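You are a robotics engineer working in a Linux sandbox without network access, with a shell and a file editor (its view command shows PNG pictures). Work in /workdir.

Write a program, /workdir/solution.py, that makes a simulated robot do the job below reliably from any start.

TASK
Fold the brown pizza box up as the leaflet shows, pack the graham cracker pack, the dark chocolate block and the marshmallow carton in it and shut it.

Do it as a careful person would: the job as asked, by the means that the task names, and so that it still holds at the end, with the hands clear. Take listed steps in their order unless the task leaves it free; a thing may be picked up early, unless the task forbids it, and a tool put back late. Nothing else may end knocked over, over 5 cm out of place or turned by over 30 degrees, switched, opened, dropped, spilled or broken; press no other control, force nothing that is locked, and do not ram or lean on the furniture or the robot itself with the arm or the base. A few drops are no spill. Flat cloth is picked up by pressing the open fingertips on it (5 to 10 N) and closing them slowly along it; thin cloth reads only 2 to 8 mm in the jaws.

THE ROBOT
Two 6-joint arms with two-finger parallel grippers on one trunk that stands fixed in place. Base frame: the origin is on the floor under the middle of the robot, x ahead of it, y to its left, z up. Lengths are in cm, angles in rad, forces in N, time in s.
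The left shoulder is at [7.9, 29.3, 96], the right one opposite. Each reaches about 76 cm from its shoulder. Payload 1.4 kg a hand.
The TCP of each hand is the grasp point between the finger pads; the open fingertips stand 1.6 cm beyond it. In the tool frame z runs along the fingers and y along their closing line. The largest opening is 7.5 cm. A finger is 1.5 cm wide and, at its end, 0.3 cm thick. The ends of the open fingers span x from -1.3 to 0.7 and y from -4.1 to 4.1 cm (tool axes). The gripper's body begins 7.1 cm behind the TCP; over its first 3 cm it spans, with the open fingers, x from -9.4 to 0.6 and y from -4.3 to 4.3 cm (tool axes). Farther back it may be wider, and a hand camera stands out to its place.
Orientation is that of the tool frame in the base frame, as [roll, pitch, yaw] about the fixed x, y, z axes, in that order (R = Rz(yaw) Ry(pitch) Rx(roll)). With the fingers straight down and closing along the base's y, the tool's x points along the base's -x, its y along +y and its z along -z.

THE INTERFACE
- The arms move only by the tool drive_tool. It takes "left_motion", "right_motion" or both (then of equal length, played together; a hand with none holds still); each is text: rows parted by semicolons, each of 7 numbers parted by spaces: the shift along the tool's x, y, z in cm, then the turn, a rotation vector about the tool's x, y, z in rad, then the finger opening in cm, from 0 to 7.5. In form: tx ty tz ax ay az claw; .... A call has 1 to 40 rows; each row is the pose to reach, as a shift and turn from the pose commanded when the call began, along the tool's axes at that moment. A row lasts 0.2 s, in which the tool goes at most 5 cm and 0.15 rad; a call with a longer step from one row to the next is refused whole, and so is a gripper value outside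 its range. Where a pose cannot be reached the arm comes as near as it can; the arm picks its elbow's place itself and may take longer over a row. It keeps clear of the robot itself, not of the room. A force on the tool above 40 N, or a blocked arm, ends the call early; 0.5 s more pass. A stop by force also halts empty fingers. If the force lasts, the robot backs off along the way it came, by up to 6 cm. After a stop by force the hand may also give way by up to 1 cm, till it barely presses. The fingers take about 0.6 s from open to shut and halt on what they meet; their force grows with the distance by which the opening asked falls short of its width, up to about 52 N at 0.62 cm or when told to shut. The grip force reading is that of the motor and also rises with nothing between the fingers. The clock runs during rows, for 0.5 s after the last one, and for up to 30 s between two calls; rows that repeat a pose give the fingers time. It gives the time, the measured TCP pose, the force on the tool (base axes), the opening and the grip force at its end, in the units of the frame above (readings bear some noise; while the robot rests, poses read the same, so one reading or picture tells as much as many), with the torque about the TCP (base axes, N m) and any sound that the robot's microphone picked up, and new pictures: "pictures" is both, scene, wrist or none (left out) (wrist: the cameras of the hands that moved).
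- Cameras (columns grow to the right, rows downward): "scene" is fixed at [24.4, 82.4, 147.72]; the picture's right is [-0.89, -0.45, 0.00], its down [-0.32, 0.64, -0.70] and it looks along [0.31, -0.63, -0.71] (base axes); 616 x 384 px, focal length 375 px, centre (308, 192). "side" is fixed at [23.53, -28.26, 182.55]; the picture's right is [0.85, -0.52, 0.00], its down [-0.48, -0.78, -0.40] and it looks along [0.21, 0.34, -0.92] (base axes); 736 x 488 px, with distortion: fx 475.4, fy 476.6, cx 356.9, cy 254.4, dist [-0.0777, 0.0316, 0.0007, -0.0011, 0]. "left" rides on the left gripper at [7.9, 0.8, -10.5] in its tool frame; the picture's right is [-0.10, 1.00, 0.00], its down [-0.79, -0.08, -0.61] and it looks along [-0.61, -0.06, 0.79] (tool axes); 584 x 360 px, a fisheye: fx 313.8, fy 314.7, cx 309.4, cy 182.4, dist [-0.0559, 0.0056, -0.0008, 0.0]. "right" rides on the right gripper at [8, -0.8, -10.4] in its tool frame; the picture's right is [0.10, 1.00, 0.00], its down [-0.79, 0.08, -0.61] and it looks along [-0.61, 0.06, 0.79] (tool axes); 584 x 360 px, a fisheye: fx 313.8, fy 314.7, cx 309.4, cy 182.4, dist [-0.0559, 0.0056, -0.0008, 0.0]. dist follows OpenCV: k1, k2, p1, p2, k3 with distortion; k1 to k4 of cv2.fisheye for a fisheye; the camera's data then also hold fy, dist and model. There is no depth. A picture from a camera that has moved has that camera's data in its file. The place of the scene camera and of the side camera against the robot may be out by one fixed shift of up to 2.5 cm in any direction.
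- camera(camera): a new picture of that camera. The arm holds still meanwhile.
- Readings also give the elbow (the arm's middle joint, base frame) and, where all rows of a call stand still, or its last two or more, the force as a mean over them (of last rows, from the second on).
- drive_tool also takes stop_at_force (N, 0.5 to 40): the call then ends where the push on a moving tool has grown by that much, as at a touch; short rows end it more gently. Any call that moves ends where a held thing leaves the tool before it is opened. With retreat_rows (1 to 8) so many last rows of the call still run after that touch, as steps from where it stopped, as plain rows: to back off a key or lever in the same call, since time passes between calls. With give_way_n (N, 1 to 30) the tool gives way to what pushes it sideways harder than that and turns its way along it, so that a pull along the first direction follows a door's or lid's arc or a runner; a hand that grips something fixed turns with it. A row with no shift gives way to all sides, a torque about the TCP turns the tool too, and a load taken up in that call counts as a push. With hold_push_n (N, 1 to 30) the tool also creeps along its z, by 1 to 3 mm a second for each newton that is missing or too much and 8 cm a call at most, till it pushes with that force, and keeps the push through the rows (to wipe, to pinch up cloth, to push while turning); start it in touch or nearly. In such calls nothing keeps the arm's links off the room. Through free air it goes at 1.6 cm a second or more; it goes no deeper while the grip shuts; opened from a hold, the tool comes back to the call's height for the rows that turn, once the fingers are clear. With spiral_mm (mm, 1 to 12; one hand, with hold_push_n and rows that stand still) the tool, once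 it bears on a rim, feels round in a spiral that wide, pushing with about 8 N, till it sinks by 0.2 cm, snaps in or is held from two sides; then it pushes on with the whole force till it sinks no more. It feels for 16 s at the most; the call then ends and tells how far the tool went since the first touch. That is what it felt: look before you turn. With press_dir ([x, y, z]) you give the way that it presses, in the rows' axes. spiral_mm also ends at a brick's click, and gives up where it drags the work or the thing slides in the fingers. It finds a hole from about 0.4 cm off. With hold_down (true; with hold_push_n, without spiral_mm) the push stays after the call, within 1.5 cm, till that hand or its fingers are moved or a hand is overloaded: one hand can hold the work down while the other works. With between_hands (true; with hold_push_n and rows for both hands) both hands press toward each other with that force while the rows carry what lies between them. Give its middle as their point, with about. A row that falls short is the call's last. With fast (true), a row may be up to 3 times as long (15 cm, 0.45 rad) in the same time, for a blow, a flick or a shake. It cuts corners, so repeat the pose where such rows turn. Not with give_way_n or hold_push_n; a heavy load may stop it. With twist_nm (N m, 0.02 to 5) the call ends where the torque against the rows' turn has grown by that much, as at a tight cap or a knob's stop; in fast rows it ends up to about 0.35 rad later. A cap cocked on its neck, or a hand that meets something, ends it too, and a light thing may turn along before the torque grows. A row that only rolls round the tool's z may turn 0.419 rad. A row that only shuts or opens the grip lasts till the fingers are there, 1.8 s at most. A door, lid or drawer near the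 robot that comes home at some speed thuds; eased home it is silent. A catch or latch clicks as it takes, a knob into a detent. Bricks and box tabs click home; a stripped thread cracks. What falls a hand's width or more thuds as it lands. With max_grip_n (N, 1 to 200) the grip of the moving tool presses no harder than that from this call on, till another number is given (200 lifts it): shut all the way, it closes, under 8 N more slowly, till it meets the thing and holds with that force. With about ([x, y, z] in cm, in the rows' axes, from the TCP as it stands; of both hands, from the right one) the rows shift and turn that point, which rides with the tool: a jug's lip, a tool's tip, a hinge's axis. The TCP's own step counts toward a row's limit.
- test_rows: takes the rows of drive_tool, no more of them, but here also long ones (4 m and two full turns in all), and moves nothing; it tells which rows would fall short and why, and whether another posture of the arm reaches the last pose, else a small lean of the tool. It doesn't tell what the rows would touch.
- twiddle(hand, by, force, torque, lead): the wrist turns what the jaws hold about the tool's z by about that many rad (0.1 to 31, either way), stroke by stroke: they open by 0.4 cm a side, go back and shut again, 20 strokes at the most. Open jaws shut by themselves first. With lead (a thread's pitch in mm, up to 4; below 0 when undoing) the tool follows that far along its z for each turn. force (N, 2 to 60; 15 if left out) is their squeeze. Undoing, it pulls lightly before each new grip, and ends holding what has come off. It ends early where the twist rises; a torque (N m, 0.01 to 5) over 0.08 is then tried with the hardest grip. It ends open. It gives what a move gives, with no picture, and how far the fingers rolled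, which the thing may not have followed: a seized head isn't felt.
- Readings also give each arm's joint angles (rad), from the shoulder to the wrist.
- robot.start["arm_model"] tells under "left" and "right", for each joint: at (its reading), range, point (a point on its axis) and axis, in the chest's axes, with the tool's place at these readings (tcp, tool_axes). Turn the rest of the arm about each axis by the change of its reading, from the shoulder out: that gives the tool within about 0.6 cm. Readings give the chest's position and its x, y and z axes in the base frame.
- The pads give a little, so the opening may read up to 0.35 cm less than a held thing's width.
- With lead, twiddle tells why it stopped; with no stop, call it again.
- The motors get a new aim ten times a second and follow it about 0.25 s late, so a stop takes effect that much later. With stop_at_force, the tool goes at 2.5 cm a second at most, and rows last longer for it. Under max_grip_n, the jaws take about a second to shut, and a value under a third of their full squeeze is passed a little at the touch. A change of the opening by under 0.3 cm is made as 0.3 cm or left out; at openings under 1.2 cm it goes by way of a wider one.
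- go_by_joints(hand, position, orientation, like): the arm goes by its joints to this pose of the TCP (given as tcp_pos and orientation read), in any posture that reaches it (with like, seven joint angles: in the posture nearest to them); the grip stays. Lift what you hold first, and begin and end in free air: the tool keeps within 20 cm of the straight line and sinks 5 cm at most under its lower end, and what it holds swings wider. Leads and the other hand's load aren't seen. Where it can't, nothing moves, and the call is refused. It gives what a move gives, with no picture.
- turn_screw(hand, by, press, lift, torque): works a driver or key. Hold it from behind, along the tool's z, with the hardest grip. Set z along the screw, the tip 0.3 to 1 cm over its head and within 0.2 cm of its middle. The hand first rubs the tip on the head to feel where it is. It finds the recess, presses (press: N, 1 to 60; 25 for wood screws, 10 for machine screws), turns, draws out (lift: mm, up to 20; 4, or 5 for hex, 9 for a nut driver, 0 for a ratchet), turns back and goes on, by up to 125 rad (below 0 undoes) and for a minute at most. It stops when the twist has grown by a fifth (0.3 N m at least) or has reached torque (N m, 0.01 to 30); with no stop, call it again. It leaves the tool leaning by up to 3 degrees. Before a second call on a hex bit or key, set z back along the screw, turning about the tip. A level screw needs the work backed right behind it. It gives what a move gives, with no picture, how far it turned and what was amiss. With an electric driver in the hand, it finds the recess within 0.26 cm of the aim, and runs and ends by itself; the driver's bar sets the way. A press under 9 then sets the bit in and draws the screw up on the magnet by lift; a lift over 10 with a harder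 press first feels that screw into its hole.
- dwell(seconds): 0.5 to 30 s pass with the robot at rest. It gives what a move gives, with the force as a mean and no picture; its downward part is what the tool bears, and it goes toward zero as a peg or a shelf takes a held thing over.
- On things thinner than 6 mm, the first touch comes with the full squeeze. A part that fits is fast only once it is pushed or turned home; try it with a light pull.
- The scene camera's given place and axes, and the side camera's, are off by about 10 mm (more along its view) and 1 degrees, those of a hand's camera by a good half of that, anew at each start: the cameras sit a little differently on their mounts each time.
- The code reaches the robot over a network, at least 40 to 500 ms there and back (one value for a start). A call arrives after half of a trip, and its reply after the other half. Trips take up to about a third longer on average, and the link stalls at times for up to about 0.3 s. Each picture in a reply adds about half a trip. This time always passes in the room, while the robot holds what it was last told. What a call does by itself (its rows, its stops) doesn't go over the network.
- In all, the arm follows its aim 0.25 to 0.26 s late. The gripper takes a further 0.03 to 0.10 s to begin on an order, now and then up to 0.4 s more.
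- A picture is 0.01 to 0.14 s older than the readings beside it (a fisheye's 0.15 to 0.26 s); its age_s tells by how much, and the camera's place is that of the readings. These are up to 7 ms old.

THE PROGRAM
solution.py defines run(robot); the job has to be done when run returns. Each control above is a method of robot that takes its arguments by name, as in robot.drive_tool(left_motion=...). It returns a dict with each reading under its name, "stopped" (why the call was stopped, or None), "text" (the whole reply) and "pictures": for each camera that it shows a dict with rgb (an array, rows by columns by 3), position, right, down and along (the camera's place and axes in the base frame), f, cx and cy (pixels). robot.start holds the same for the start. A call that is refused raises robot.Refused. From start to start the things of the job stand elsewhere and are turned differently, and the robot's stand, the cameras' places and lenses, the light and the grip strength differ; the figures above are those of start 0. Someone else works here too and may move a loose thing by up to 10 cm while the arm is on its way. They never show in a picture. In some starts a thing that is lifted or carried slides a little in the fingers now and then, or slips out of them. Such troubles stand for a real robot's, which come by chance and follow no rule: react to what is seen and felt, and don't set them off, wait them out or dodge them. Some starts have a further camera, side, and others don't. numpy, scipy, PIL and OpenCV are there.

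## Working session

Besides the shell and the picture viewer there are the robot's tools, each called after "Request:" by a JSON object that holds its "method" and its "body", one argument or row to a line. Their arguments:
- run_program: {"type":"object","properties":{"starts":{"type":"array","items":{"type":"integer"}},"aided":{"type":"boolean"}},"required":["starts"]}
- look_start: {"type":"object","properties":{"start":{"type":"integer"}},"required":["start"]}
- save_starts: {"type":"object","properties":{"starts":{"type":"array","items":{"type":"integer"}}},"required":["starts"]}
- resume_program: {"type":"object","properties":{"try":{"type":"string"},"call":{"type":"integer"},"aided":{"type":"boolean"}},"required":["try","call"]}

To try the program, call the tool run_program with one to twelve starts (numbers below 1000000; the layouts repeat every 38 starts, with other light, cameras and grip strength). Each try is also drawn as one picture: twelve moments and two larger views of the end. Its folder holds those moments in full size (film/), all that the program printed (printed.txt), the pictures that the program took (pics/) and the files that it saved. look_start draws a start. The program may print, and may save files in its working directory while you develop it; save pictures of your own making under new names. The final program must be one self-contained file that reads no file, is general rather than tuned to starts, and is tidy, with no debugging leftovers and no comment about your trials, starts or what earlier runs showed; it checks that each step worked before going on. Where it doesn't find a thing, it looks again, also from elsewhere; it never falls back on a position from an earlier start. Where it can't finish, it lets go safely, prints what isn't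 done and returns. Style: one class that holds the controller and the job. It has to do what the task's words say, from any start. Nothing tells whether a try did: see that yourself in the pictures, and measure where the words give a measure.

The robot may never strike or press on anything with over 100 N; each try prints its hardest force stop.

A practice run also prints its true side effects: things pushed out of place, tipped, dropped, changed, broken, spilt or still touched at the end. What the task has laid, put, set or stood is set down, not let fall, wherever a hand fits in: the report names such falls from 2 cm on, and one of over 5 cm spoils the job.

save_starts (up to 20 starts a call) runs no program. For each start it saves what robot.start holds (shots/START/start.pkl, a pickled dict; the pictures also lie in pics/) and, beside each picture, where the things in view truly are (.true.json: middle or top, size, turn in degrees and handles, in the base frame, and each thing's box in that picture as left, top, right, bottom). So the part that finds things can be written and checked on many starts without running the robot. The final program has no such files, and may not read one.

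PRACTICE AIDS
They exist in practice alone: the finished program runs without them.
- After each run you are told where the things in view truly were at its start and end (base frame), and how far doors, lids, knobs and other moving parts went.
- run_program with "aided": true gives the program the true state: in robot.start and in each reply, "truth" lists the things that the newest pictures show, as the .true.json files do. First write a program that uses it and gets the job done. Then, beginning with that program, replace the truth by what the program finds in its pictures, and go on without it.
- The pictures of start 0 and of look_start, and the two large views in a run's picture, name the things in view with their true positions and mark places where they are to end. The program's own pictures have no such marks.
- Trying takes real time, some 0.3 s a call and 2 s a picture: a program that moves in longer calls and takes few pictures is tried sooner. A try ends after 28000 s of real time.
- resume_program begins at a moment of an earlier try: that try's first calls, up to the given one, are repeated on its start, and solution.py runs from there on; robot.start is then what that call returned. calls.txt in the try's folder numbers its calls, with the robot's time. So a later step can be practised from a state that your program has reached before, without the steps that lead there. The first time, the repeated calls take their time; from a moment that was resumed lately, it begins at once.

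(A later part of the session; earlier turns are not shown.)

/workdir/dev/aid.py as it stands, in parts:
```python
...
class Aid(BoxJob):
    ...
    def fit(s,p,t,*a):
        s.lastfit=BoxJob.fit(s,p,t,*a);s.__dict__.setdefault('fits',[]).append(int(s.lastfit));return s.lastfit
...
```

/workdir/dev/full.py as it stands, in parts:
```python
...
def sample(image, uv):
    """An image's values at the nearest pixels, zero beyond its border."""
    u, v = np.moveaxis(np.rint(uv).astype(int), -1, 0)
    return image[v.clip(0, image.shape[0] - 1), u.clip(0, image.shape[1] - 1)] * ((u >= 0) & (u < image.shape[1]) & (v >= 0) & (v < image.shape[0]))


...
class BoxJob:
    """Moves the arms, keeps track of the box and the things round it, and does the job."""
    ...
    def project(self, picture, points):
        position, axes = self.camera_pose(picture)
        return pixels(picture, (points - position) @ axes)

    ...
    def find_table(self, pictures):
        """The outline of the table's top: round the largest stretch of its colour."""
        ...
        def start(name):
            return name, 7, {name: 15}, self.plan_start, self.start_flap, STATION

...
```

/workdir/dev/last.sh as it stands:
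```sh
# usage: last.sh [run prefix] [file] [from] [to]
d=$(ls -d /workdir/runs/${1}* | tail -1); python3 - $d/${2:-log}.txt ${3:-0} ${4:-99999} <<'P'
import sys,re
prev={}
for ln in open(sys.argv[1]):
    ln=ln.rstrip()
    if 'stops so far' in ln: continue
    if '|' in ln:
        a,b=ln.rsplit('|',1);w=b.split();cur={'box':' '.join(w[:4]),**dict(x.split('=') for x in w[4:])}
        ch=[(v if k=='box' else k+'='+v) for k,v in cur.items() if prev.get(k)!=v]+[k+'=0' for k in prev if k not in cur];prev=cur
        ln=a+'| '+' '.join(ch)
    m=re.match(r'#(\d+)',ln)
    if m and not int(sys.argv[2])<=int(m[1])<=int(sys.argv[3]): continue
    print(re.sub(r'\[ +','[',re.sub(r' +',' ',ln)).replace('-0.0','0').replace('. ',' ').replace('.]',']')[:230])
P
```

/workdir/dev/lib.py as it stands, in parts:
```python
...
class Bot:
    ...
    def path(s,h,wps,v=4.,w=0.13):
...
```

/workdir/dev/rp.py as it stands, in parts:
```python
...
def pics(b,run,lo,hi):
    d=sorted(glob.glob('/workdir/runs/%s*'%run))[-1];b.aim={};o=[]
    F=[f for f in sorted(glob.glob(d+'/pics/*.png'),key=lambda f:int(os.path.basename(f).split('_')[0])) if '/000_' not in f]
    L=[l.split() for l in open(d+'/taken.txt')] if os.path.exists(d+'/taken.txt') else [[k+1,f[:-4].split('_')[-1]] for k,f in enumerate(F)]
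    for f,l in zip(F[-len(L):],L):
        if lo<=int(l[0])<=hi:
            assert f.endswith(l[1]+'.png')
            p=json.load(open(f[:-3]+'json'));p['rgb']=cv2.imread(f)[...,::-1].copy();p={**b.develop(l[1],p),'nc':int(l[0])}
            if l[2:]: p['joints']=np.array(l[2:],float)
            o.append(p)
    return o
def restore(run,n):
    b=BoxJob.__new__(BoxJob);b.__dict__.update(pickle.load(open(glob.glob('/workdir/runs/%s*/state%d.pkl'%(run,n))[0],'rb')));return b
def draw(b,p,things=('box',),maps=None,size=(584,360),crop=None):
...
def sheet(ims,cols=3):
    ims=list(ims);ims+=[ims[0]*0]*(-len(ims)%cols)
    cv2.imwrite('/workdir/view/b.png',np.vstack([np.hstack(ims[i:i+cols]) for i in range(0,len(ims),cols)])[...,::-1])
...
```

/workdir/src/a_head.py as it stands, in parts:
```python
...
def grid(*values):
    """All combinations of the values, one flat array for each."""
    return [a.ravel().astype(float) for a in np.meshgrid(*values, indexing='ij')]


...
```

```bash
cd /workdir; bash dev/last.sh 076_start1/ log | cut -c1-170; echo; bash dev/last.sh 076_start15 log | cut -c1-170
```

```text
#42 survey e[0.4 -0.1 0] dcb[0.5 -0.6]0 z74.39 [208, 111, 153, 123, 130, 142, 148, 189] [208, 139, 106, 182, 123, 227, 159, 160, 240, 251, 110, 161, 43, 48, 52, 52, 45, 3
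#42 slide dcb [44 -31 1.5] right t=90/76
#50 sought dcb [38.8 -33.4 1.5] [38.0, -32.7, 74.8] -96.0 0
#50 carry mc c0 r t=112/94
#62 sought mc [50 -24.6 0 ] [49.3, -24.5, 75.3] -180.0 0
#62 carry gcp c1 r t=137/114
#74 sought gcp [51.8 -33.9 0 ] [50.9, -33.6, 75.1] 180.0 0
#74 start_flap ns c0 l t=161/136
#91 seen e[0.6 0.0 -0.1] | 53.1 18.0 y16 t0 ns=12
#91 slide b [40 8 0.3] left t=214/190
#105 seen e[0.5 -0.1 0.6] dcb[0.4 -0.7]1 | 39.4 7.2 y8 t0
#105 raise_flap ns c4 l t=258/229
#134 seen e[0.4 0.1 0.2] dcb[0.4 -0.9]1 | 39.5 7.5 y9 t0 ns=82 nfe=-1 nbe=-1
#134 start_flap fs c1 l t=343/330
#152 seen e[0.5 0 0.3] dcb[0.3 -0.9]1 | 39.7 7.6 y9 t0 fs=11
#152 raise_flap fs c9 l t=397/398
#181 seen e[0.6 0.0 0.4] dcb[0.2 -0.9]1 | 39.9 7.3 y9 t0 fs=84 ffe=-1 fbe=-1
#181 crease ns c0 l t=503/605
#211 seen e[0.4 -0.2 0.3] | ns=89 nfe=-16 nbe=-16
#211 crease fs c0 l t=584/733
#239 seen e[0.6 -0.1 0.3] dcb[0.2 -0.8]1 | fs=87 ffe=-11 fbe=-11
#239 start_flap iw c0 r t=668/842
#256 seen e[0.4 0 0.3] dcb[0.3 -0.8]1 | 39.9 7.1 y9 t0 iw=11
#256 slide b [42 5 0.2] left t=713/893
#273 seen e[0.5 -0.1 0.3] | 41.5 5.3 y9 t0 ns=88
#273 fold_ear nfe c2 r t=753/933
#296 seen e[0.3 0 -0.5] nfe-3 dcb[0.4 -0.8]1 | 40.8 5.4 y10 t0 nfe=87
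#296 fold_ear ffe c2 r t=823/1015
#321 seen e[0.5 0.0 -0.3] nfe-4 dcb[0.2 -0.9]1 | 40.1 5.3 y11 t0 fs=86 ffe=88 fbe=-8
#321 roll_front fw c2 r t=896/1107
#348 seen e[0.5 0 -0.2] nfe-4 wt+7 [161, 206, 162, 207, 164, 112, 36, 41, -12, 52, 34, 34] | ns=87 nfe=88 fw=43 wt=1 iw=13
#348 lock_front iw c2 r t=959/1189
#372 >> heard: click, click
#383 seen e[0.4 -0.1 -0.1] | 40.0 5.6 y11 t0 ns=90 fs=90 nfe=90 ffe=90 fw=90 wt=81 iw=98
#383 fold_ear nbe c3 l t=1043/1316
#405 seen e[0.4 0 -0.2] dcb[0.3 -0.8]1 | 38.9 4.4 y11 t0 ns=89 nbe=87 wt=84 iw=95
#405 fold_ear fbe c3 l t=1100/1393
#417 >> stopped in row 2 (right hand): the force on the tool passed its limit at 40 N (the readings are from after the stop); the commanded pose is now the measured one
#417 TROUBLE the right arm stopped: stopped in row 2 (right hand): the force on the tool passed its limit at 40 N (the readings are from after the stop); the commanded po
#433 seen e[0.4 0 -0.1] wt-4 iw+4 | 
#433 start_flap lf c0 l t=1164/1476
#451 seen e[0.3 -0.1 -0.1] wt-4 iw+4 | 38.6 4.3 y11 t0 lf=16
#451 slide b [40 8 0] left t=1214/1538
#468 seen e[0.5 0.0 -0.1] wt-4 iw+4 | 39.3 8.0 y1 t0
#468 raise_lid bw c5 l t=1255/1580
#498 seen e[0.5 0.2 0.4] wt-4 iw+4 bw+4 l-8 lf+17 dcb[0.2 -0.9]2 | 39.3 6.8 y0 t0 bw=34 l=18 fW=1 lf=2
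#498 twist nW c28 l t=1339/1754
#523 seen e[0.4 0.1 0.0] wt-4 iw+4 nW-3 dcb[0.3 -0.8]1 | 39.2 6.7 y1 t0 fs=90 bw=29 l=14 nW=90 lf=-9
#523 slide b [44 8 0.6] left t=1427/1917
#540 seen e[0.6 -0.1 -0.1] wt-4 iw+4 nW-3 | 43.3 7.6 y34 t0
#540 twist fW c2 l t=1470/1958
#565 seen e[0.5 0.1 0.1] wt-4 iw+4 nW-3 lf+5 dcb[0.2 -0.8]1 | 42.7 6.9 y33 t0 bw=32 l=16 nW=89 fW=88
#565 twist lf c3 l t=1558/2125
#590 seen e[0.3 0.1 0.3] wt-4 iw+4 nW-3 dcb[0.3 -0.8]1 | 42.2 6.4 y32 t0 bw=12 lf=66
#590 carry dcb c0 r t=1620/2225
#601 located dcb True [-0.1 -3.5 1.1] e[0.6 0 0.3] wt-4 iw+4 nW-3 [80, 45] tilt 0
#601 carry mc c0 r t=1650/2257
#612 located mc True [0 0.1 1.6] e[0.6 -0.1 0.4] wt-4 iw+4 nW-3 dcb[-0.8 1.2]-3 [77, 45] tilt 0
#612 carry gcp c0 r t=1677/2289
#623 located gcp True [0 5.5 1.4] e[0.6 0.0 0.4] wt-4 iw+4 nW-3 dcb[-0.8 1.1]-3 [77, -18] tilt 0
#623 shut_lid l c4 l t=1706/2326
#660 seen e[0.5 0.0 0.1] fbe-5 wt-4 iw+4 l-4 nW-4 lf-19 dcb[-0.3 0.8]-3 | 42.0 6.5 y32 t0 ns=90 nbe=90 fbe=90 bw=88 l=94 lf=86
#661 END t=1824/2522 21 | Traceback (most recent call last):
  File "<stdin>", line 3, in <module>
NotADirectoryError: [Errno 20] Not a directory: '/workdir/runs/076_start1/taken.txt/log.txt'
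```

View /workdir/runs/076_start1/film.png

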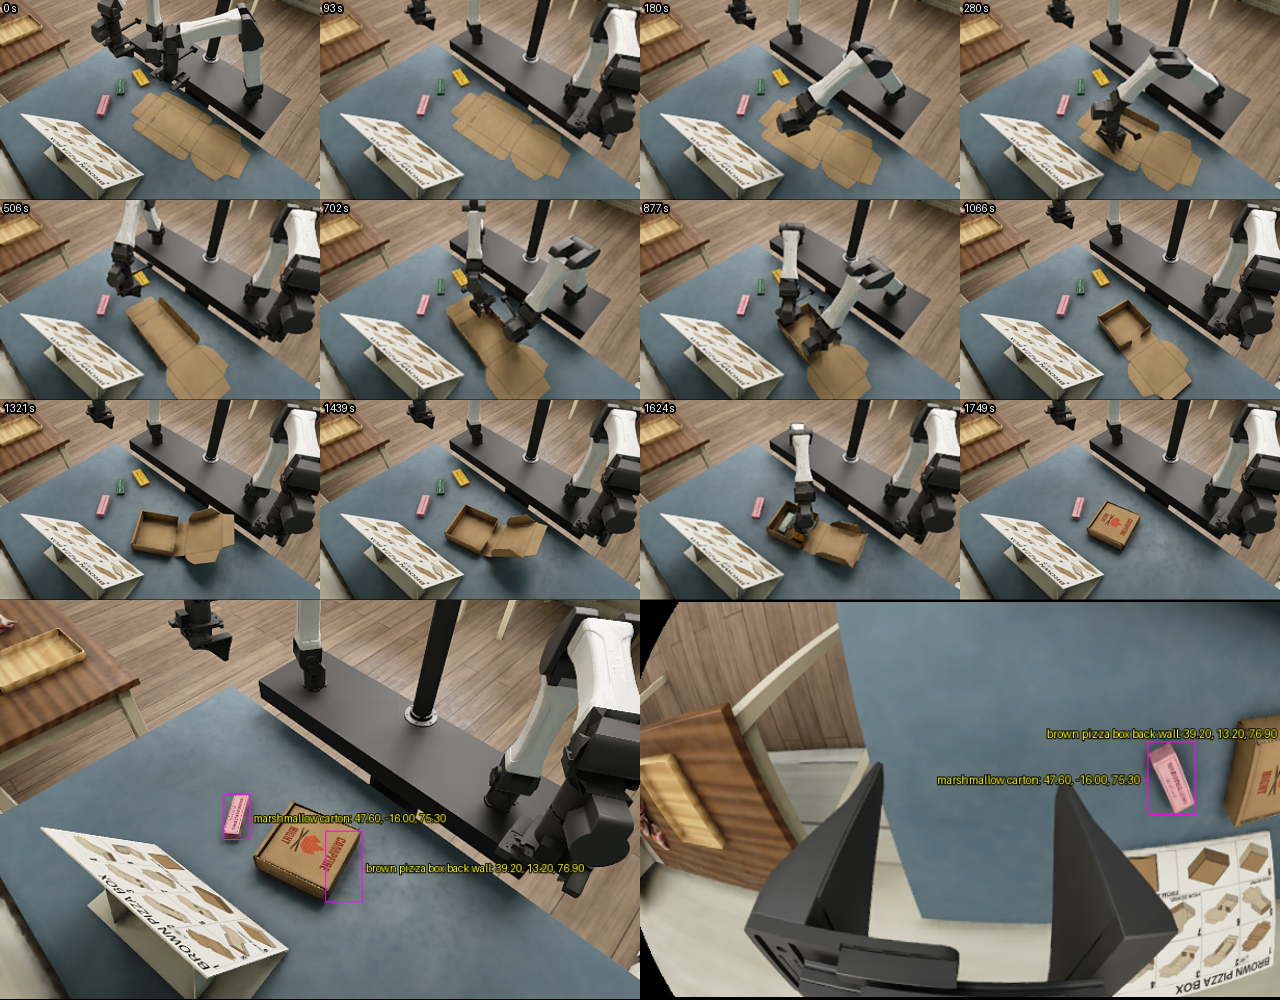

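```bash
cd /workdir; sed -i 's#^d=.*python3#d=/workdir/runs/$1; python3#' dev/last.sh; sed -i "s#d=sorted(glob.glob('/workdir/runs/%s\*'%run))\[-1\]#d='/workdir/runs/'+run#; s#%s\*/state#%s/state#" dev/rp.py; bash dev/last.sh 076_start1 log | cut -c1-170; bash dev/last.sh 076_start1 moves 598 640 | cut -c1-170
```

```text
#43 survey e[-0.3 -0.3 -0.2] z74.47 [165, 87, 183, 116, 139, 124, 77, 149] [181, 121, 140, 105, 160, 120, 95, 106, 241, 241, -33, 158, 41, 47, 51, 52, 44, 29] | 33.6 8.8 
#43 start_flap ns c2 l t=93/81
#60 seen e[-0.2 -0.3 0.5] | 33.5 8.8 y8 t0 ns=13
#60 slide b [40 8 0.1] left t=135/124
#74 seen e[-0.2 -0.4 0.1] | 40.1 8.1 y12 t0
#74 raise_flap ns c5 r t=170/156
#104 seen e[-0.3 -0.3 0.2] | 41.1 8.5 y13 t0 ns=76
#104 start_flap fs c5 l t=256/258
#122 seen e[-0.1 -0.4 0.3] | 41.3 8.4 y13 t0 fs=7
#122 slide b [42 8 -0.1] left t=305/316
#139 seen e[-0.2 -0.2 0.1] | 42.6 8.3 y-8 t0
#139 slide b [40 8 -0.1] left t=354/366
#156 seen e[-0.4 -0.3 -0.4] | 41.1 8.2 y-8 t0
#156 raise_flap fs c8 r t=401/417
#187 seen e[-0.1 -0.3 -0.1] | 41.1 8.7 y-8 t0 fs=83 ffe=-1 fbe=-1
#187 crease ns c0 l t=496/608
#215 seen e[-0.4 -0.3 -0.1] | ns=90 nfe=-19 nbe=-19
#215 crease fs c0 l t=565/719
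#243 seen e[0 -0.4 0] | 41.0 8.7 y-8 t0 fs=86 ffe=-6 fbe=-6
#243 start_flap iw c0 r t=630/810
#260 seen e[-0.3 -0.3 -0.1] | 41.0 8.5 y-8 t0 iw=10
#260 fold_ear nfe c2 r t=678/870
#283 seen e[-0.4 -0.2 -0.4] | 40.3 8.4 y-9 t0 ns=86 fs=85 nfe=87 nbe=-13
#283 fold_ear ffe c2 r t=733/941
#306 seen e[-0.1 -0.3 -0.4] | 39.6 8.6 y-9 t0 ffe=88 fbe=-3
#306 roll_front fw c0 r t=790/1014
#333 seen e[-0.2 -0.3 -0.5] | fw=43 wt=1 iw=12
#333 lock_front iw c1 r t=845/1086
#357 >> heard: click, click
#368 seen e[-0.4 -0.3 -0.1] | 39.7 8.7 y-9 t0 ns=90 fs=89 nfe=90 ffe=90 fw=90 wt=81 iw=98
#368 fold_ear nbe c3 l t=924/1209
#390 seen e[-0.3 -0.5 -0.3] | 38.7 8.1 y-8 t0 ns=89 nbe=87 wt=82 iw=97
#390 fold_ear fbe c3 l t=983/1290
#412 seen e[-0.1 -0.4 0.2] | 38.4 7.3 y-9 t0 fbe=87 wt=84 iw=96
#412 start_flap lf c0 l t=1036/1367
#430 seen e[-0.2 -0.4 0.3] | 38.5 7.5 y-9 t0 lf=14
#430 raise_lid bw c5 l t=1076/1415
#460 seen e[-0.2 -0.3 -0.3] | 38.4 5.8 y-11 t0 iw=95 bw=36 l=10 lf=2
#460 slide b [40 14 0.2] left t=1161/1588
#477 seen e[-0.3 -0.3 -0.4] | 40.4 14.1 y8 t0
#477 twist nW c6 l t=1212/1654
#502 seen e[-0.3 -0.3 0.2] | 39.8 13.7 y7 t0 bw=33 l=8 nW=85 lf=-10
#502 slide b [44 8 0.6] left t=1294/1810
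#519 seen e[0 -0.3 -0.1] | 44.3 8.2 y34 t0
#519 twist fW c2 l t=1334/1859
#544 seen e[-0.1 -0.2 -0.3] | 43.9 7.7 y34 t0 iw=96 bw=37 l=10 fW=91 lf=-11
#544 slide b [44 5 0.3] left t=1414/2005
#561 seen e[-0.3 -0.2 -0.7] lf+3 | 44.1 5.4 y18 t0 bw=36
#561 twist lf c0 l t=1450/2042
#568 TROUBLE the box is not where it was ['twist:1579', 'hover:60', 'hover:732'] | 43.9 5.4 y18 t1
#582 seen e[-0.1 -0.4 0.1] | 42.7 4.6 y17 t0 iw=95 bw=35
#582 twist lf c1 l t=1492/2100
#607 seen e[-0.1 -0.3 0.5] | 42.0 4.1 y17 t0 bw=8 lf=67
#607 carry dcb c0 r t=1551/2202
#618 located dcb True [-0 -3.9 1.1] e[0.0 -0.3 0.4] [89, 40] tilt 0
#618 carry mc c0 r t=1580/2232
#622 TROUBLE the marshmallow carton is not in the fingers as it should be ['carry:1625', 'check_grip:1639'] | 
#627 located mc True [-0 -3.5 1.6] e[-0.1 -0.1 0.6] mc[-4.5 16.8]-21 [93, 0] tilt 0
#627 carry gcp c0 r t=1602/2251
#638 located gcp True [-0.2 5.3 1.4] e[0 -0.3 0.5] mc[-4.6 17 ]-21 [149, 31] tilt 0
#638 shut_lid l c2 l t=1632/2285
#675 seen e[-0.1 -0.5 0.4] fbe-6 l-6 nW-5 lf-16 mc[-4.5 17.1]-21 | 42.0 4.4 y17 t0 ns=90 fs=90 nbe=90 fbe=90 bw=88 l=94 nW=88 lf=86
#676 END t=1748/2472 21 | 
#598 r leave_wall [-8.8 -3 10 ] at [-8.8 -3.3 9.7] F -3 -2 -2 g4.46 | 
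#607 seen e[-0.1 -0.3 0.5] | bw=8
#607 carry dcb c0 r t=1551/2202
#609 r glance 42 [0 0 0] e[-0.1 -0.3 0.5]
#610 r carry [-13.5 -28.2 0.5] at [-13.4 -28.4 0.8] F -1 0 1 g6.37 | 
#611 r carry [-13.5 -28.2 0.5] at [-13.6 -28.2 0.6] F -2 0 -1 g3.78 | 
#612 r carry [-13.5 -28.2 7.5] at [-13.8 -28.1 7.2] F -2 0 -4 g3.78 | 
#613 r swing [0 -3.7 7.8] at [-0.3 -3.8 7.7] F -4 -5 -1 g3.78 | 
#614 r carry [0 -3.9 0.7] at [0 -3.8 0.9] F 0 0 1 g3.78 | 
#615 r carry [0 -3.9 0.8] at [-0.1 -3.9 0.7] F -1 -1 0 g4.59 | 
#616 r carry [0 -3.9 9.8] at [-0.1 -3.9 9.4] F 1 1 -1 g4.59 | 
#618 located dcb True [-0 -3.9 1.1] e[0.0 -0.3 0.4] [89, 40] tilt 0
#618 carry mc c0 r t=1580/2232
#620 r glance 42 [0 0 0] e[0.0 -0.3 0.4]
#621 r carry [1.5 -28.6 1.1] at [1.7 -28.6 1.5] F 2 0 2 g6.37 | 
#622 r carry [1.5 -28.6 1.1] at [1.5 -28.6 1.1] F 2 0 0 g0.00 | 
#622 TROUBLE the marshmallow carton is not in the fingers as it should be ['carry:1625', 'check_grip:1639'] | 
#624 r release at [1.5 -28.6 1.1] F 0 -1 0 g2.51 | 
#625 r withdraw [1.5 -28.6 9.1] at [1.5 -28.7 8.8] F 6 1 0 g2.51 | 
#627 located mc True [-0 -3.5 1.6] e[-0.1 -0.1 0.6] mc[-4.5 16.8]-21 [93, 0] tilt 0
#627 carry gcp c0 r t=1602/2251
#629 r glance 29 [0 0 0] e[-0.1 -0.1 0.6] mc[-4.5 16.8]-21
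#630 r carry [-24 -22 0.7] at [-23.8 -22.1 0.9] F 0 0 0 g7.48 | 
#631 r carry [-24 -22 0.7] at [-24 -22.1 0.8] F -1 1 1 g5.21 | 
#632 r carry [-24 -22 7.7] at [-24.3 -22.1 7.4] F 0 1 -3 g5.21 | 
#633 r swing [0 4.6 8 ] at [-0 4.7 7.9] F -8 -9 -2 g5.21 | 
#634 r carry [0 4.8 0.9] at [-0.3 4.8 0.9] F 2 5 2 g5.21 | 
#635 r carry [0 4.8 1 ] at [-0.3 4.8 0.9] F 0 1 0 g6.02 | 
#636 r carry [0 4.8 10 ] at [-0.2 4.8 9.6] F 2 1 0 g6.02 | 
#638 located gcp True [-0.2 5.3 1.4] e[0 -0.3 0.5] mc[-4.6 17 ]-21 [149, 31] tilt 0
#638 shut_lid l c2 l t=1632/2285
#640 r glance 85 [-0 0 0.1] e[-0.1 -0.3 0.6] mc[-4.6 16.9]-21
```

```bash
cd /workdir; bash dev/last.sh 076_start0 log | cut -c1-190; echo; bash dev/last.sh 076_start14 log | cut -c1-150 | grep -v '>> stopped'
```

```text
#42 survey e[0.7 0.4 0.0] z74.34 [186, 85, 91, 111, 135, 172, 188, 141] [194, 130, 106, 153, 131, 109, 184, 99, 238, 238, 125, 139, 40, 46, 52, 52, 41, 39] | 53.1 22.7 y26 t0
#42 carry gcp c0 r t=82/72
#54 sought gcp [41.9 -30.9 3.1] [41.0, -31.1, 75.1] 0.0 0
#54 carry mc c0 r t=108/95
#66 sought mc [45.7 -21.9 0 ] [44.9, -22.3, 75.3] 180.0 0
#66 start_flap ns c0 l t=134/119
#83 seen e[0.6 0.5 0.0] | 52.9 22.6 y26 t0 ns=12
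#83 slide b [42 11 0.5] left t=175/168
#87 >> stopped in row 7 (left hand): the force on the tool passed its limit at 40 N (the readings are from after the stop); the commanded pose is now the measured one
#87 TROUBLE the left arm stopped: stopped in row 7 (left hand): the force on the tool passed its limit at 40 N (the readings are from after the stop); the commanded pose is now the measured 
#100 seen e[0.6 0.6 0.1] | 53.0 22.6 y26 t0
#100 slide b [42 11 0.5] left t=217/206
#114 seen e[0.6 0.4 0.3] [159, -69, 159, -69, 159, 126, 40, 46, 38, 52, 38, 39] | 41.4 8.9 y18 t0
#114 raise_flap ns c7 l t=262/244
#143 seen e[0.4 0.6 0.5] | 41.4 9.5 y19 t0 ns=83 nfe=-1 nbe=-1 fbe=1
#143 start_flap fs c1 l t=340/343
#161 seen e[0.4 0.6 0.5] | 41.6 9.5 y19 t0 ns=82 fs=12
#161 slide b [44 8 0.2] left t=385/404
#178 seen e[0.6 0.5 0.0] | 43.4 7.6 y9 t0 ns=83
#178 raise_flap fs c15 l t=438/492
#208 seen e[0.5 0.4 0.3] | 43.7 7.6 y8 t0 ns=82 fs=83 ffe=-1 fbe=-1
#208 crease ns c0 l t=541/680
#236 seen e[0.3 0.5 0.2] | ns=89 nfe=-16 nbe=-17
#236 crease fs c0 l t=604/777
#242 TROUBLE the box is not where it was ['crease:1295', 'hover:60', 'hover:732'] | 
#256 seen e[0.7 0.5 0] | 43.6 7.3 y8 t0
#256 start_flap iw c0 r t=650/829
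#273 seen e[0.6 0.5 0.0] | 43.6 7.2 y8 t0 iw=12
#273 fold_ear nfe c2 r t=691/879
#296 seen e[0.3 0.6 0.2] | 43.2 7.0 y8 t0 ns=88 nfe=87 nbe=-14
#296 fold_ear ffe c3 r t=748/946
#299 TROUBLE the box is not where it was ['fold_ear:1365', 'take_wall:1315', 'hover:60'] | 
#310 seen e[0.6 0.6 0.5] | 
#310 fold_ear ffe c3 r t=783/976
#313 TROUBLE the box is not where it was ['fold_ear:1365', 'take_wall:1315', 'hover:60'] | 
#324 seen e[0.6 0.6 0.6] | 
#324 fold_ear ffe c3 r t=819/1008
#327 TROUBLE the box is not where it was ['fold_ear:1365', 'take_wall:1315', 'hover:60'] | 
#338 seen e[0.6 0.6 0.6] [236, 241, 235, 239, -52, 139, 40, 47, 38, 52, 41, 44] | 
#338 fold_ear ffe c3 r t=857/1043
#341 TROUBLE the box is not where it was ['fold_ear:1365', 'take_wall:1315', 'hover:60'] | 
#352 seen e[0.6 0.6 0.6] | 
#352 fold_ear ffe c3 r t=894/1076
#355 TROUBLE the box is not where it was ['fold_ear:1365', 'take_wall:1315', 'hover:60'] | 
#366 seen e[0.7 0.6 0.6] | 
#370 END t=942/1120 8 | 

#43 survey e[-0.1 -0.3 -0.1] z74.54 [201, 154, 200, 106, 156, 165, 220, 150] [215, 192, 114, 199, 142, 234, 142, 174, 248, 251, 94, 124, 14, 29, 29, 5
#43 carry mc c0 r t=94/81
#48 TROUBLE the right arm stopped: stopped in row 4 (right hand): the held thing left the tool; the commanded pose is now the measured one ['carry:162
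#55 sought mc [40.3 -16.1 0.3] [40.8, -15.8, 75.3] -162.0 0
#55 carry mc c0 r t=117/99
#67 sought mc [44.2 -31 0.3] [44.7, -30.6, 75.3] -162.0 0
#67 slide dcb [42 -25 0.4] right t=143/122
#75 sought dcb [40 -28.5 0.4] [40.2, -27.8, 74.8] 25.0 0
#75 slide dcb [36 -28 0.4] right t=163/139
#83 sought dcb [35.3 -28.3 0.4] [35.7, -27.3, 74.8] 25.0 0
#83 carry gcp c1 r t=182/154
#95 sought gcp [48.1 -19.1 0 ] [48.6, -18.6, 75.1] -180.0 0
#95 start_flap ns c0 l t=210/180
#113 seen e[-0.1 -0.3 -0.2] | 51.9 26.1 y34 t0 ns=13
#113 slide b [40 8 0.6] left t=256/243
#127 seen e[-0.4 -0.3 0] | 40.0 7.8 y24 t0
#127 raise_flap ns c6 r t=313/290
#157 seen e[-0.4 -0.4 -0.3] | 40.9 8.7 y25 t0 ns=65
#157 start_flap fs c0 l t=404/398
#175 seen e[-0.2 -0.2 -0.1] | 41.1 8.7 y25 t0 fs=13
#175 slide b [40 14 0.2] left t=452/491
#192 seen e[-0.4 -0.2 -0.3] | 41.4 14.0 y9 t0
#192 raise_flap fs c7 l t=508/577
#221 seen e[-0.1 -0.2 -0.5] | 41.3 13.7 y9 t0 fs=84 ffe=-1 fbe=-1
#221 crease ns c0 l t=599/752
#230 TROUBLE the left arm stopped: stopped in row 4 (left hand): the held thing left the tool; the commanded pose is now the measured one ['crease:129
#246 seen e[-0.4 -0.3 -0.5] | 41.6 13.5 y9 t0 ns=65
#246 crease ns c1 l t=658/819
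#254 TROUBLE the left arm stopped: stopped in row 5 (left hand): the held thing left the tool; the commanded pose is now the measured one ['crease:129
#270 seen e[-0.2 -0.3 -0.4] | 41.8 13.0 y9 t0 ns=65
#270 crease ns c1 l t=710/881
#278 TROUBLE the left arm stopped: stopped in row 5 (left hand): the held thing left the tool; the commanded pose is now the measured one ['crease:129
#294 seen e[-0.3 -0.3 -0.2] | 42.3 12.9 y9 t0 ns=65
#294 crease ns c1 l t=761/940
#302 TROUBLE the left arm stopped: stopped in row 5 (left hand): the held thing left the tool; the commanded pose is now the measured one ['crease:129
#318 seen e[-0.4 -0.5 -0.1] | 42.5 13.3 y9 t0 ns=65
#318 crease ns c1 l t=814/1002
#326 TROUBLE the left arm stopped: stopped in row 5 (left hand): the held thing left the tool; the commanded pose is now the measured one ['crease:129
#342 seen e[-0.4 -0.4 -0.1] | 42.9 12.9 y9 t0 ns=65
#346 END t=878/1073 4 | 
```

```bash
cd /workdir; bash dev/last.sh 076_start14 moves 221 256 | cut -c1-150 | grep -v '>> stopped'; bash dev/last.sh 076_start14 moves 127 157 | cut -c1-150; bash dev/last.sh 076_start0 moves 83 90 | cut -c1-150;  bash dev/last.sh 076_start15 moves 405 424 | cut -c1-150
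```

```text
#221 seen e[-0.1 -0.2 -0.5] | 
#221 crease ns c0 l t=599/752
#224 r glance 69 [0.1 -0 -0.5] e[-0.1 -0.2 -1.0]
#225 r hold_down [0 -18 0] at [0.2 -17.8 0.4] F -2 0 0 g0.00 | 
#226 r hold_down [0.2 -17.8 0.4] at [0.3 -17.7 0.8] F -2 1 26 g0.00 L10/0.23 | 
#228 l glance 78 [-0.3 0 0.4] e[-0.3 -0.2 -0.6]
#229 l crease [-12.4 0 2.8] at [-11.2 -0.1 3.4] F 2 1 3 g1.62 | ns=70
#230 l shove [-10.5 0 4.1] at [-10.8 0.1 3.8] F 0 0 0 g1.56 | 41.6 13.9 y9 t0 fs=83
#230 TROUBLE the left arm stopped: stopped in row 4 (left hand): the held thing left the tool; the commanded pose is now the measured one ['crease:129
#232 l release at [-9.8 0.1 3.6] F -1 0 -1 g4.06 | ns=65
#233 l withdraw [-9.8 0.1 11.6] at [-10 0.1 11.3] F 1 0 -2 g4.06 | 
#234 r release at [0.7 -17.7 0.6] F 4 1 2 g2.50 | 41.6 13.5 y9 t0
#235 r withdraw [0.7 -17.7 8.4] at [-0 -18.1 7.4] F 2 0 0 g2.51 | 
#246 seen e[-0.4 -0.3 -0.5] | 
#246 crease ns c1 l t=658/819
#248 r glance 97 [0.1 -0.1 -0.2] e[-0.2 -0.4 -0.7]
#249 r hold_down [0 -18 -0] at [0.1 -17.9 0.5] F -3 -1 1 g0.00 | 
#250 r hold_down [0.1 -17.9 0.4] at [-0.1 -17.7 0.7] F 0 0 27 g0.00 L10/0.21 | 
#252 l glance 75 [-0.2 0.2 0.2] e[-0.4 -0.2 -0.6]
#253 l crease [-12.7 0 2.6] at [-10.9 -0.3 3.8] F 3 2 8 g1.68 | 41.5 13.5 y9 t0 ns=74
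#254 l shove [-10.7 0 4.1] at [-10.5 0.1 4.1] F -1 0 0 g1.58 | 41.7 13.6 y9 t0 ns=78
#254 TROUBLE the left arm stopped: stopped in row 5 (left hand): the held thing left the tool; the commanded pose is now the measured one ['crease:129
#256 l release at [-9.7 0.1 3.7] F -2 0 0 g4.09 | ns=65
#127 seen e[-0.4 -0.3 0] | 
#127 raise_flap ns c6 r t=313/290
#130 l glance 99 [0 0.1 0.2] e[-0.4 -0.3 0.2]
#131 l hold_down [3 0 0.1] at [3.2 0 0.5] F -6 1 3 g0.00 | 
#132 l hold_down [3.2 0 0.5] at [3.2 -0.1 0.8] F -4 -1 28 g0.00 L10/0.24 | 
#134 r glance 77 [0 0.1 -0 ] e[-0.4 -0.2 0.2]
#135 r raise_flap [-15.3 0 1.1] at [-15.1 0.1 1.3] F 0 0 2 g5.04 | 
#136 r raise_flap [-14.1 0 0.1] at [-14.1 -0 0.3] F -2 0 2 g5.09 | 
#137 r shove [-13.9 0 0.8] at [-14 0 0.8] F -7 -3 0 g5.10 | ns=18
#138 r shove [-13.3 0 1.8] at [-13.7 0 1.5] F -9 -4 -2 g5.10 | ns=28
#139 r shove [-12.6 0 2.6] at [-13.4 0.1 2.2] F -10 -4 -2 g5.11 | ns=35
#140 r shove [-11.6 0 3.2] at [-12 0.2 3.8] F -9 -4 0 g5.11 | ns=54
#141 r shove [-10 0 3.8] at [-8.2 0.2 4.9] F -5 -1 1 g5.08 | ns=98
#142 r raise_flap [-9.2 0 3.4] at [-7.3 0.4 5.4] F 0 -1 9 g0.22 | ns=106
#143 l withdraw [3.1 -0.2 9 ] at [3 -0.3 8.6] F 0 0 -3 g0.00 | 
#145 r bend [-7.3 0 3.1] at [-6 0.7 5.4] F 3 1 5 g0.17 | 40.3 8.4 y24 t0 ns=114
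#147 r bend [-8.9 0 3.4] at [-8.2 0.7 5.8] F 2 0 7 g0.17 | ns=88
#148 r leave_wall [-8.9 0 3.4] at [-8.8 0.1 3.6] F 0 -1 1 g4.46 | 40.9 8.7 y25 t0 ns=65
#149 r leave_wall [-8.9 0 10.4] at [-8.9 0.1 10.1] F 0 0 -2 g4.46 | 
#157 seen e[-0.4 -0.4 -0.3] | 
#157 start_flap fs c0 l t=404/398
#83 seen e[0.6 0.5 0.0] | 
#83 slide b [42 11 0.5] left t=175/168
#86 l glance 151 [-0 -0.1 -0.1] e[0.6 0.5 -0.1]
#87 >> stopped in row 7 (left hand): the force on the tool passed its limit at 40 N (the readings are from after the stop); the commanded pose is now 
#87 l slide [0 0 0.3] at [-0.1 0.4 0.3] F 1 0 0 g1.48 | 
#87 TROUBLE the left arm stopped: stopped in row 7 (left hand): the force on the tool passed its limit at 40 N (the readings are from after the stop);
#89 l release at [0.1 0.3 0.3] F 2 0 0 g3.98 | 53.0 22.6 y26 t0
#90 l withdraw [0.1 0.3 8.3] at [-0.1 0.2 7.7] F -9 1 -1 g3.98 | 
#405 seen e[0.4 0 -0.2] dcb[0.3 -0.8]1 | 
#405 fold_ear fbe c3 l t=1100/1393
#407 r glance 72 [0.3 -0.1 0.2] e[0.7 -0.1 0.1]
#408 r take_wall [9.1 -3.5 3 ] at [9.2 -3.4 3.4] F -5 -3 1 g4.51 | 
#409 r take_wall [8.8 -3.5 3 ] at [8.8 -3.5 2.8] F 2 1 0 g0.21 | 39.1 4.5 y11 t1
#410 r take_wall [8.8 -3.5 2.8] at [8.9 -3.3 3.1] F 6 2 11 g0.20 | fs=89
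#412 l glance 21 [0.2 -0.1 0.3] e[0.6 -0.3 0.4]
#413 l fold_ear [10.9 13.8 1.9] at [11.2 13.7 2.1] F 1 0 2 g4.03 | 
#414 l fold_ear [6.5 5.2 1.9] at [6.7 5.9 2.1] F -6 2 3 g4.01 | 39.1 4.4 y11 t1 fbe=167
#415 l fold_ear [4.6 10.7 1.9] at [4.5 10.7 1.6] F 0 -1 -2 g4.03 | fbe=88
#416 l fold_ear [4.6 10.7 9.9] at [4.6 10.7 9.7] F -1 0 -2 g4.03 | 
#417 >> stopped in row 2 (right hand): the force on the tool passed its limit at 40 N (the readings are from after the stop); the commanded pose is no
#417 r leave_wall [8.8 -3.5 3 ] at [8.1 -4.1 1.1] F 2 1 -1 g1.19 | 38.6 4.0 y11 t0 wt=88 iw=92
#417 TROUBLE the right arm stopped: stopped in row 2 (right hand): the force on the tool passed its limit at 40 N (the readings are from after the sto
#419 l release at [2.6 10.7 9.8] F -1 -1 0 g6.53 | 
#420 l withdraw [2.6 10.7 17.9] at [2.4 10.8 17.5] F -2 0 -3 g6.53 | 
#421 r release at [7.9 -4.1 0.9] F -1 -1 -1 g3.69 | 
#422 r withdraw [7.9 -4.1 9.1] at [7.8 -4.2 8.9] F -2 -1 -2 g3.69 | 
```

```bash
cd /workdir; cat > dev/t54.py <<'E'
import sys;sys.path.insert(0,'/workdir/dev')
from rp import *
ims=[]
for run,st,n in (('076_start0',236,242),('076_start0',296,299),('076_start1',561,568),('075_start2',448,455),('076_start0',338,337),('076_start0',114,110)):
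    b=restore(run,st);b.cameras={};P=pics(b,run,n-2,n+1)
    p=P[-1] if n>st else [p for p in P if b.fit(p,'box')<0][0]
    print(run,p['nc'],b.fit(p,'box'));ims+=[draw(b,p,size=(480,296)),draw(b,p,maps='box',size=(480,296))]
sheet(ims,4)
E
python3 dev/t54.py
```

```text
076_start0 242 -24
076_start0 299 -17
076_start1 568 26
075_start2 455 -42
076_start0 335 -50
076_start0 109 -69
```

View /workdir/view/b.png

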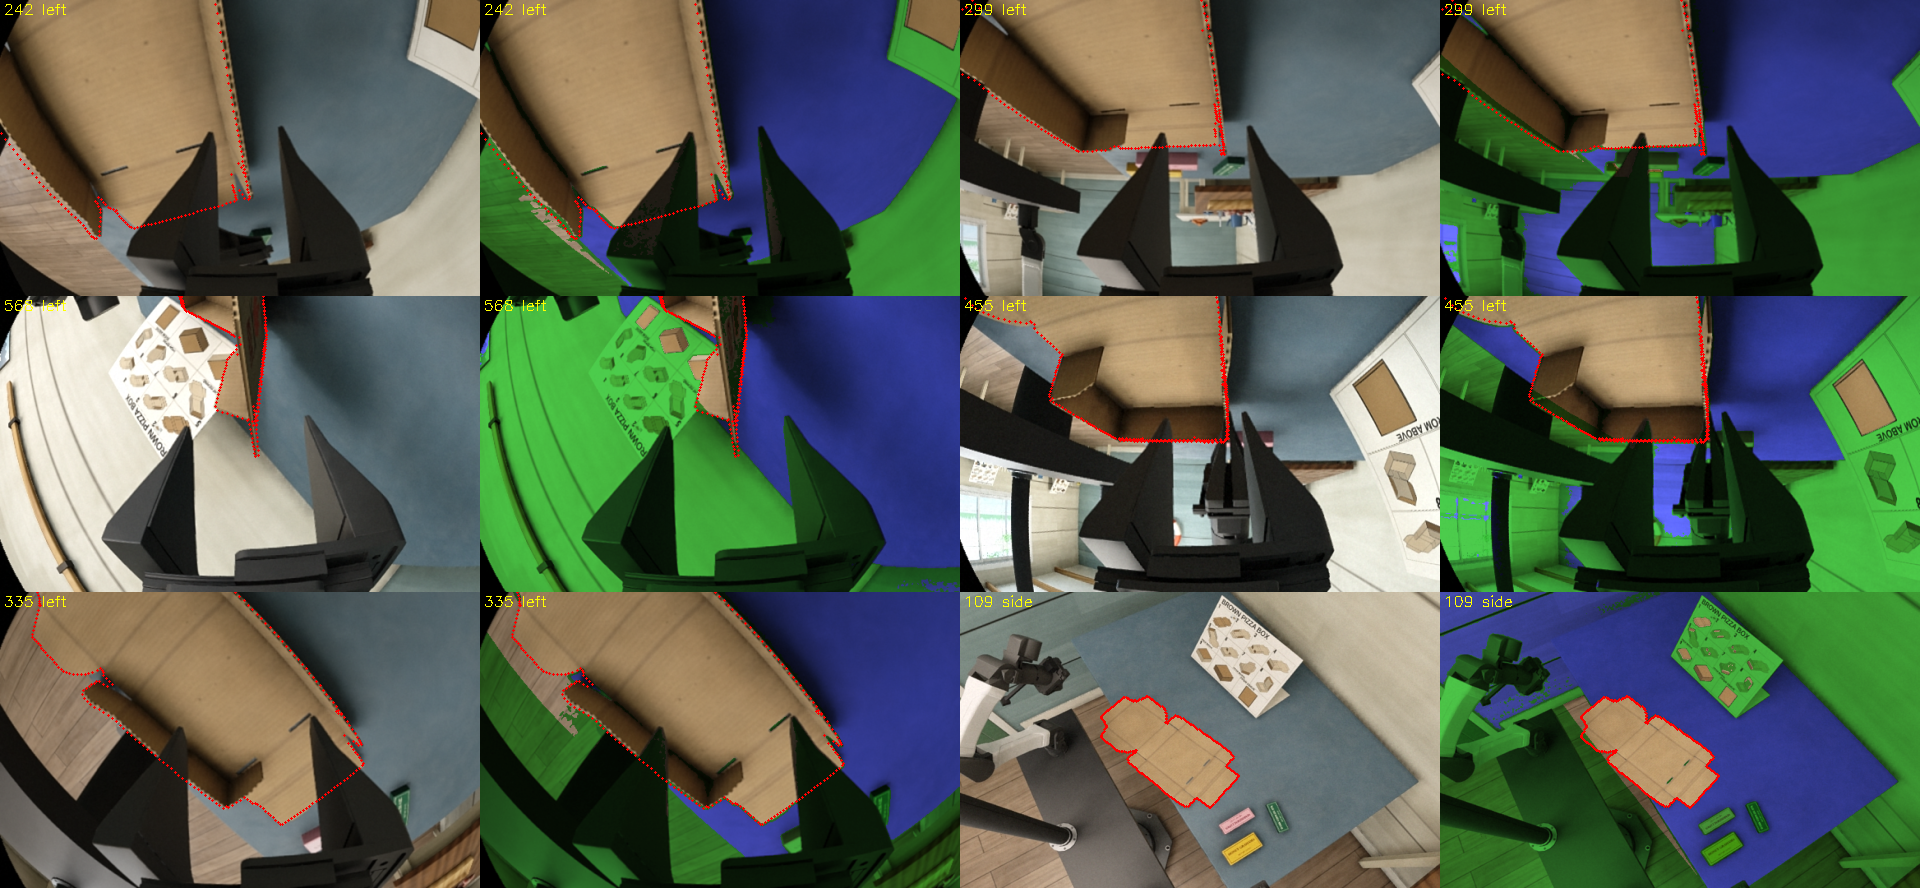

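```bash
cd /workdir; cat > dev/t55.py <<'E'
import sys;sys.path.insert(0,'/workdir/dev')
from rp import *
ims=[]
for run,n in (('076_start15',623),('076_start1',638)):
    b=restore(run,n);b.cameras={};p=pics(b,run,n,n)[-1]
    ims+=[draw(b,p,list(SNACKS),size=(400,246),crop=115)]+[draw(b,p,[s],maps=s,size=(400,246),crop=60) for s in SNACKS]
sheet(ims,4);A=cv2.imread('/workdir/view/b.png')
ims=[]
for n in range(38):
    class F: start=start(n)
    b=BoxJob(F);P=list(b.cameras.values())
    xs, ys = np.arange(10., 110), np.arange(-70., 80);cells = np.transpose(grid(xs, ys, b.table))
    m=[sample(p['table'], b.project(p, cells)).reshape(len(xs),-1) for p in P];im=np.uint8(np.dstack([m[0]*200,m[0]*100+m[-1]*100*(len(m)>1),m[-1]*200*(len(m)>1)]))
    b.find_table(P);cv2.polylines(im,[np.int32(b.top[:,::-1]-[-70,10])],True,(255,255,255));cv2.putText(im,str(n),(2,95),0,.4,(0,255,0));ims+=[np.pad(im,((0,2),(0,10),(0,0)))]
sheet(ims,10);B=cv2.imread('/workdir/view/b.png');cv2.imwrite('/workdir/view/b.png',np.vstack([A,B]))
E
python3 dev/t55.py
```

```text
(no output)
```

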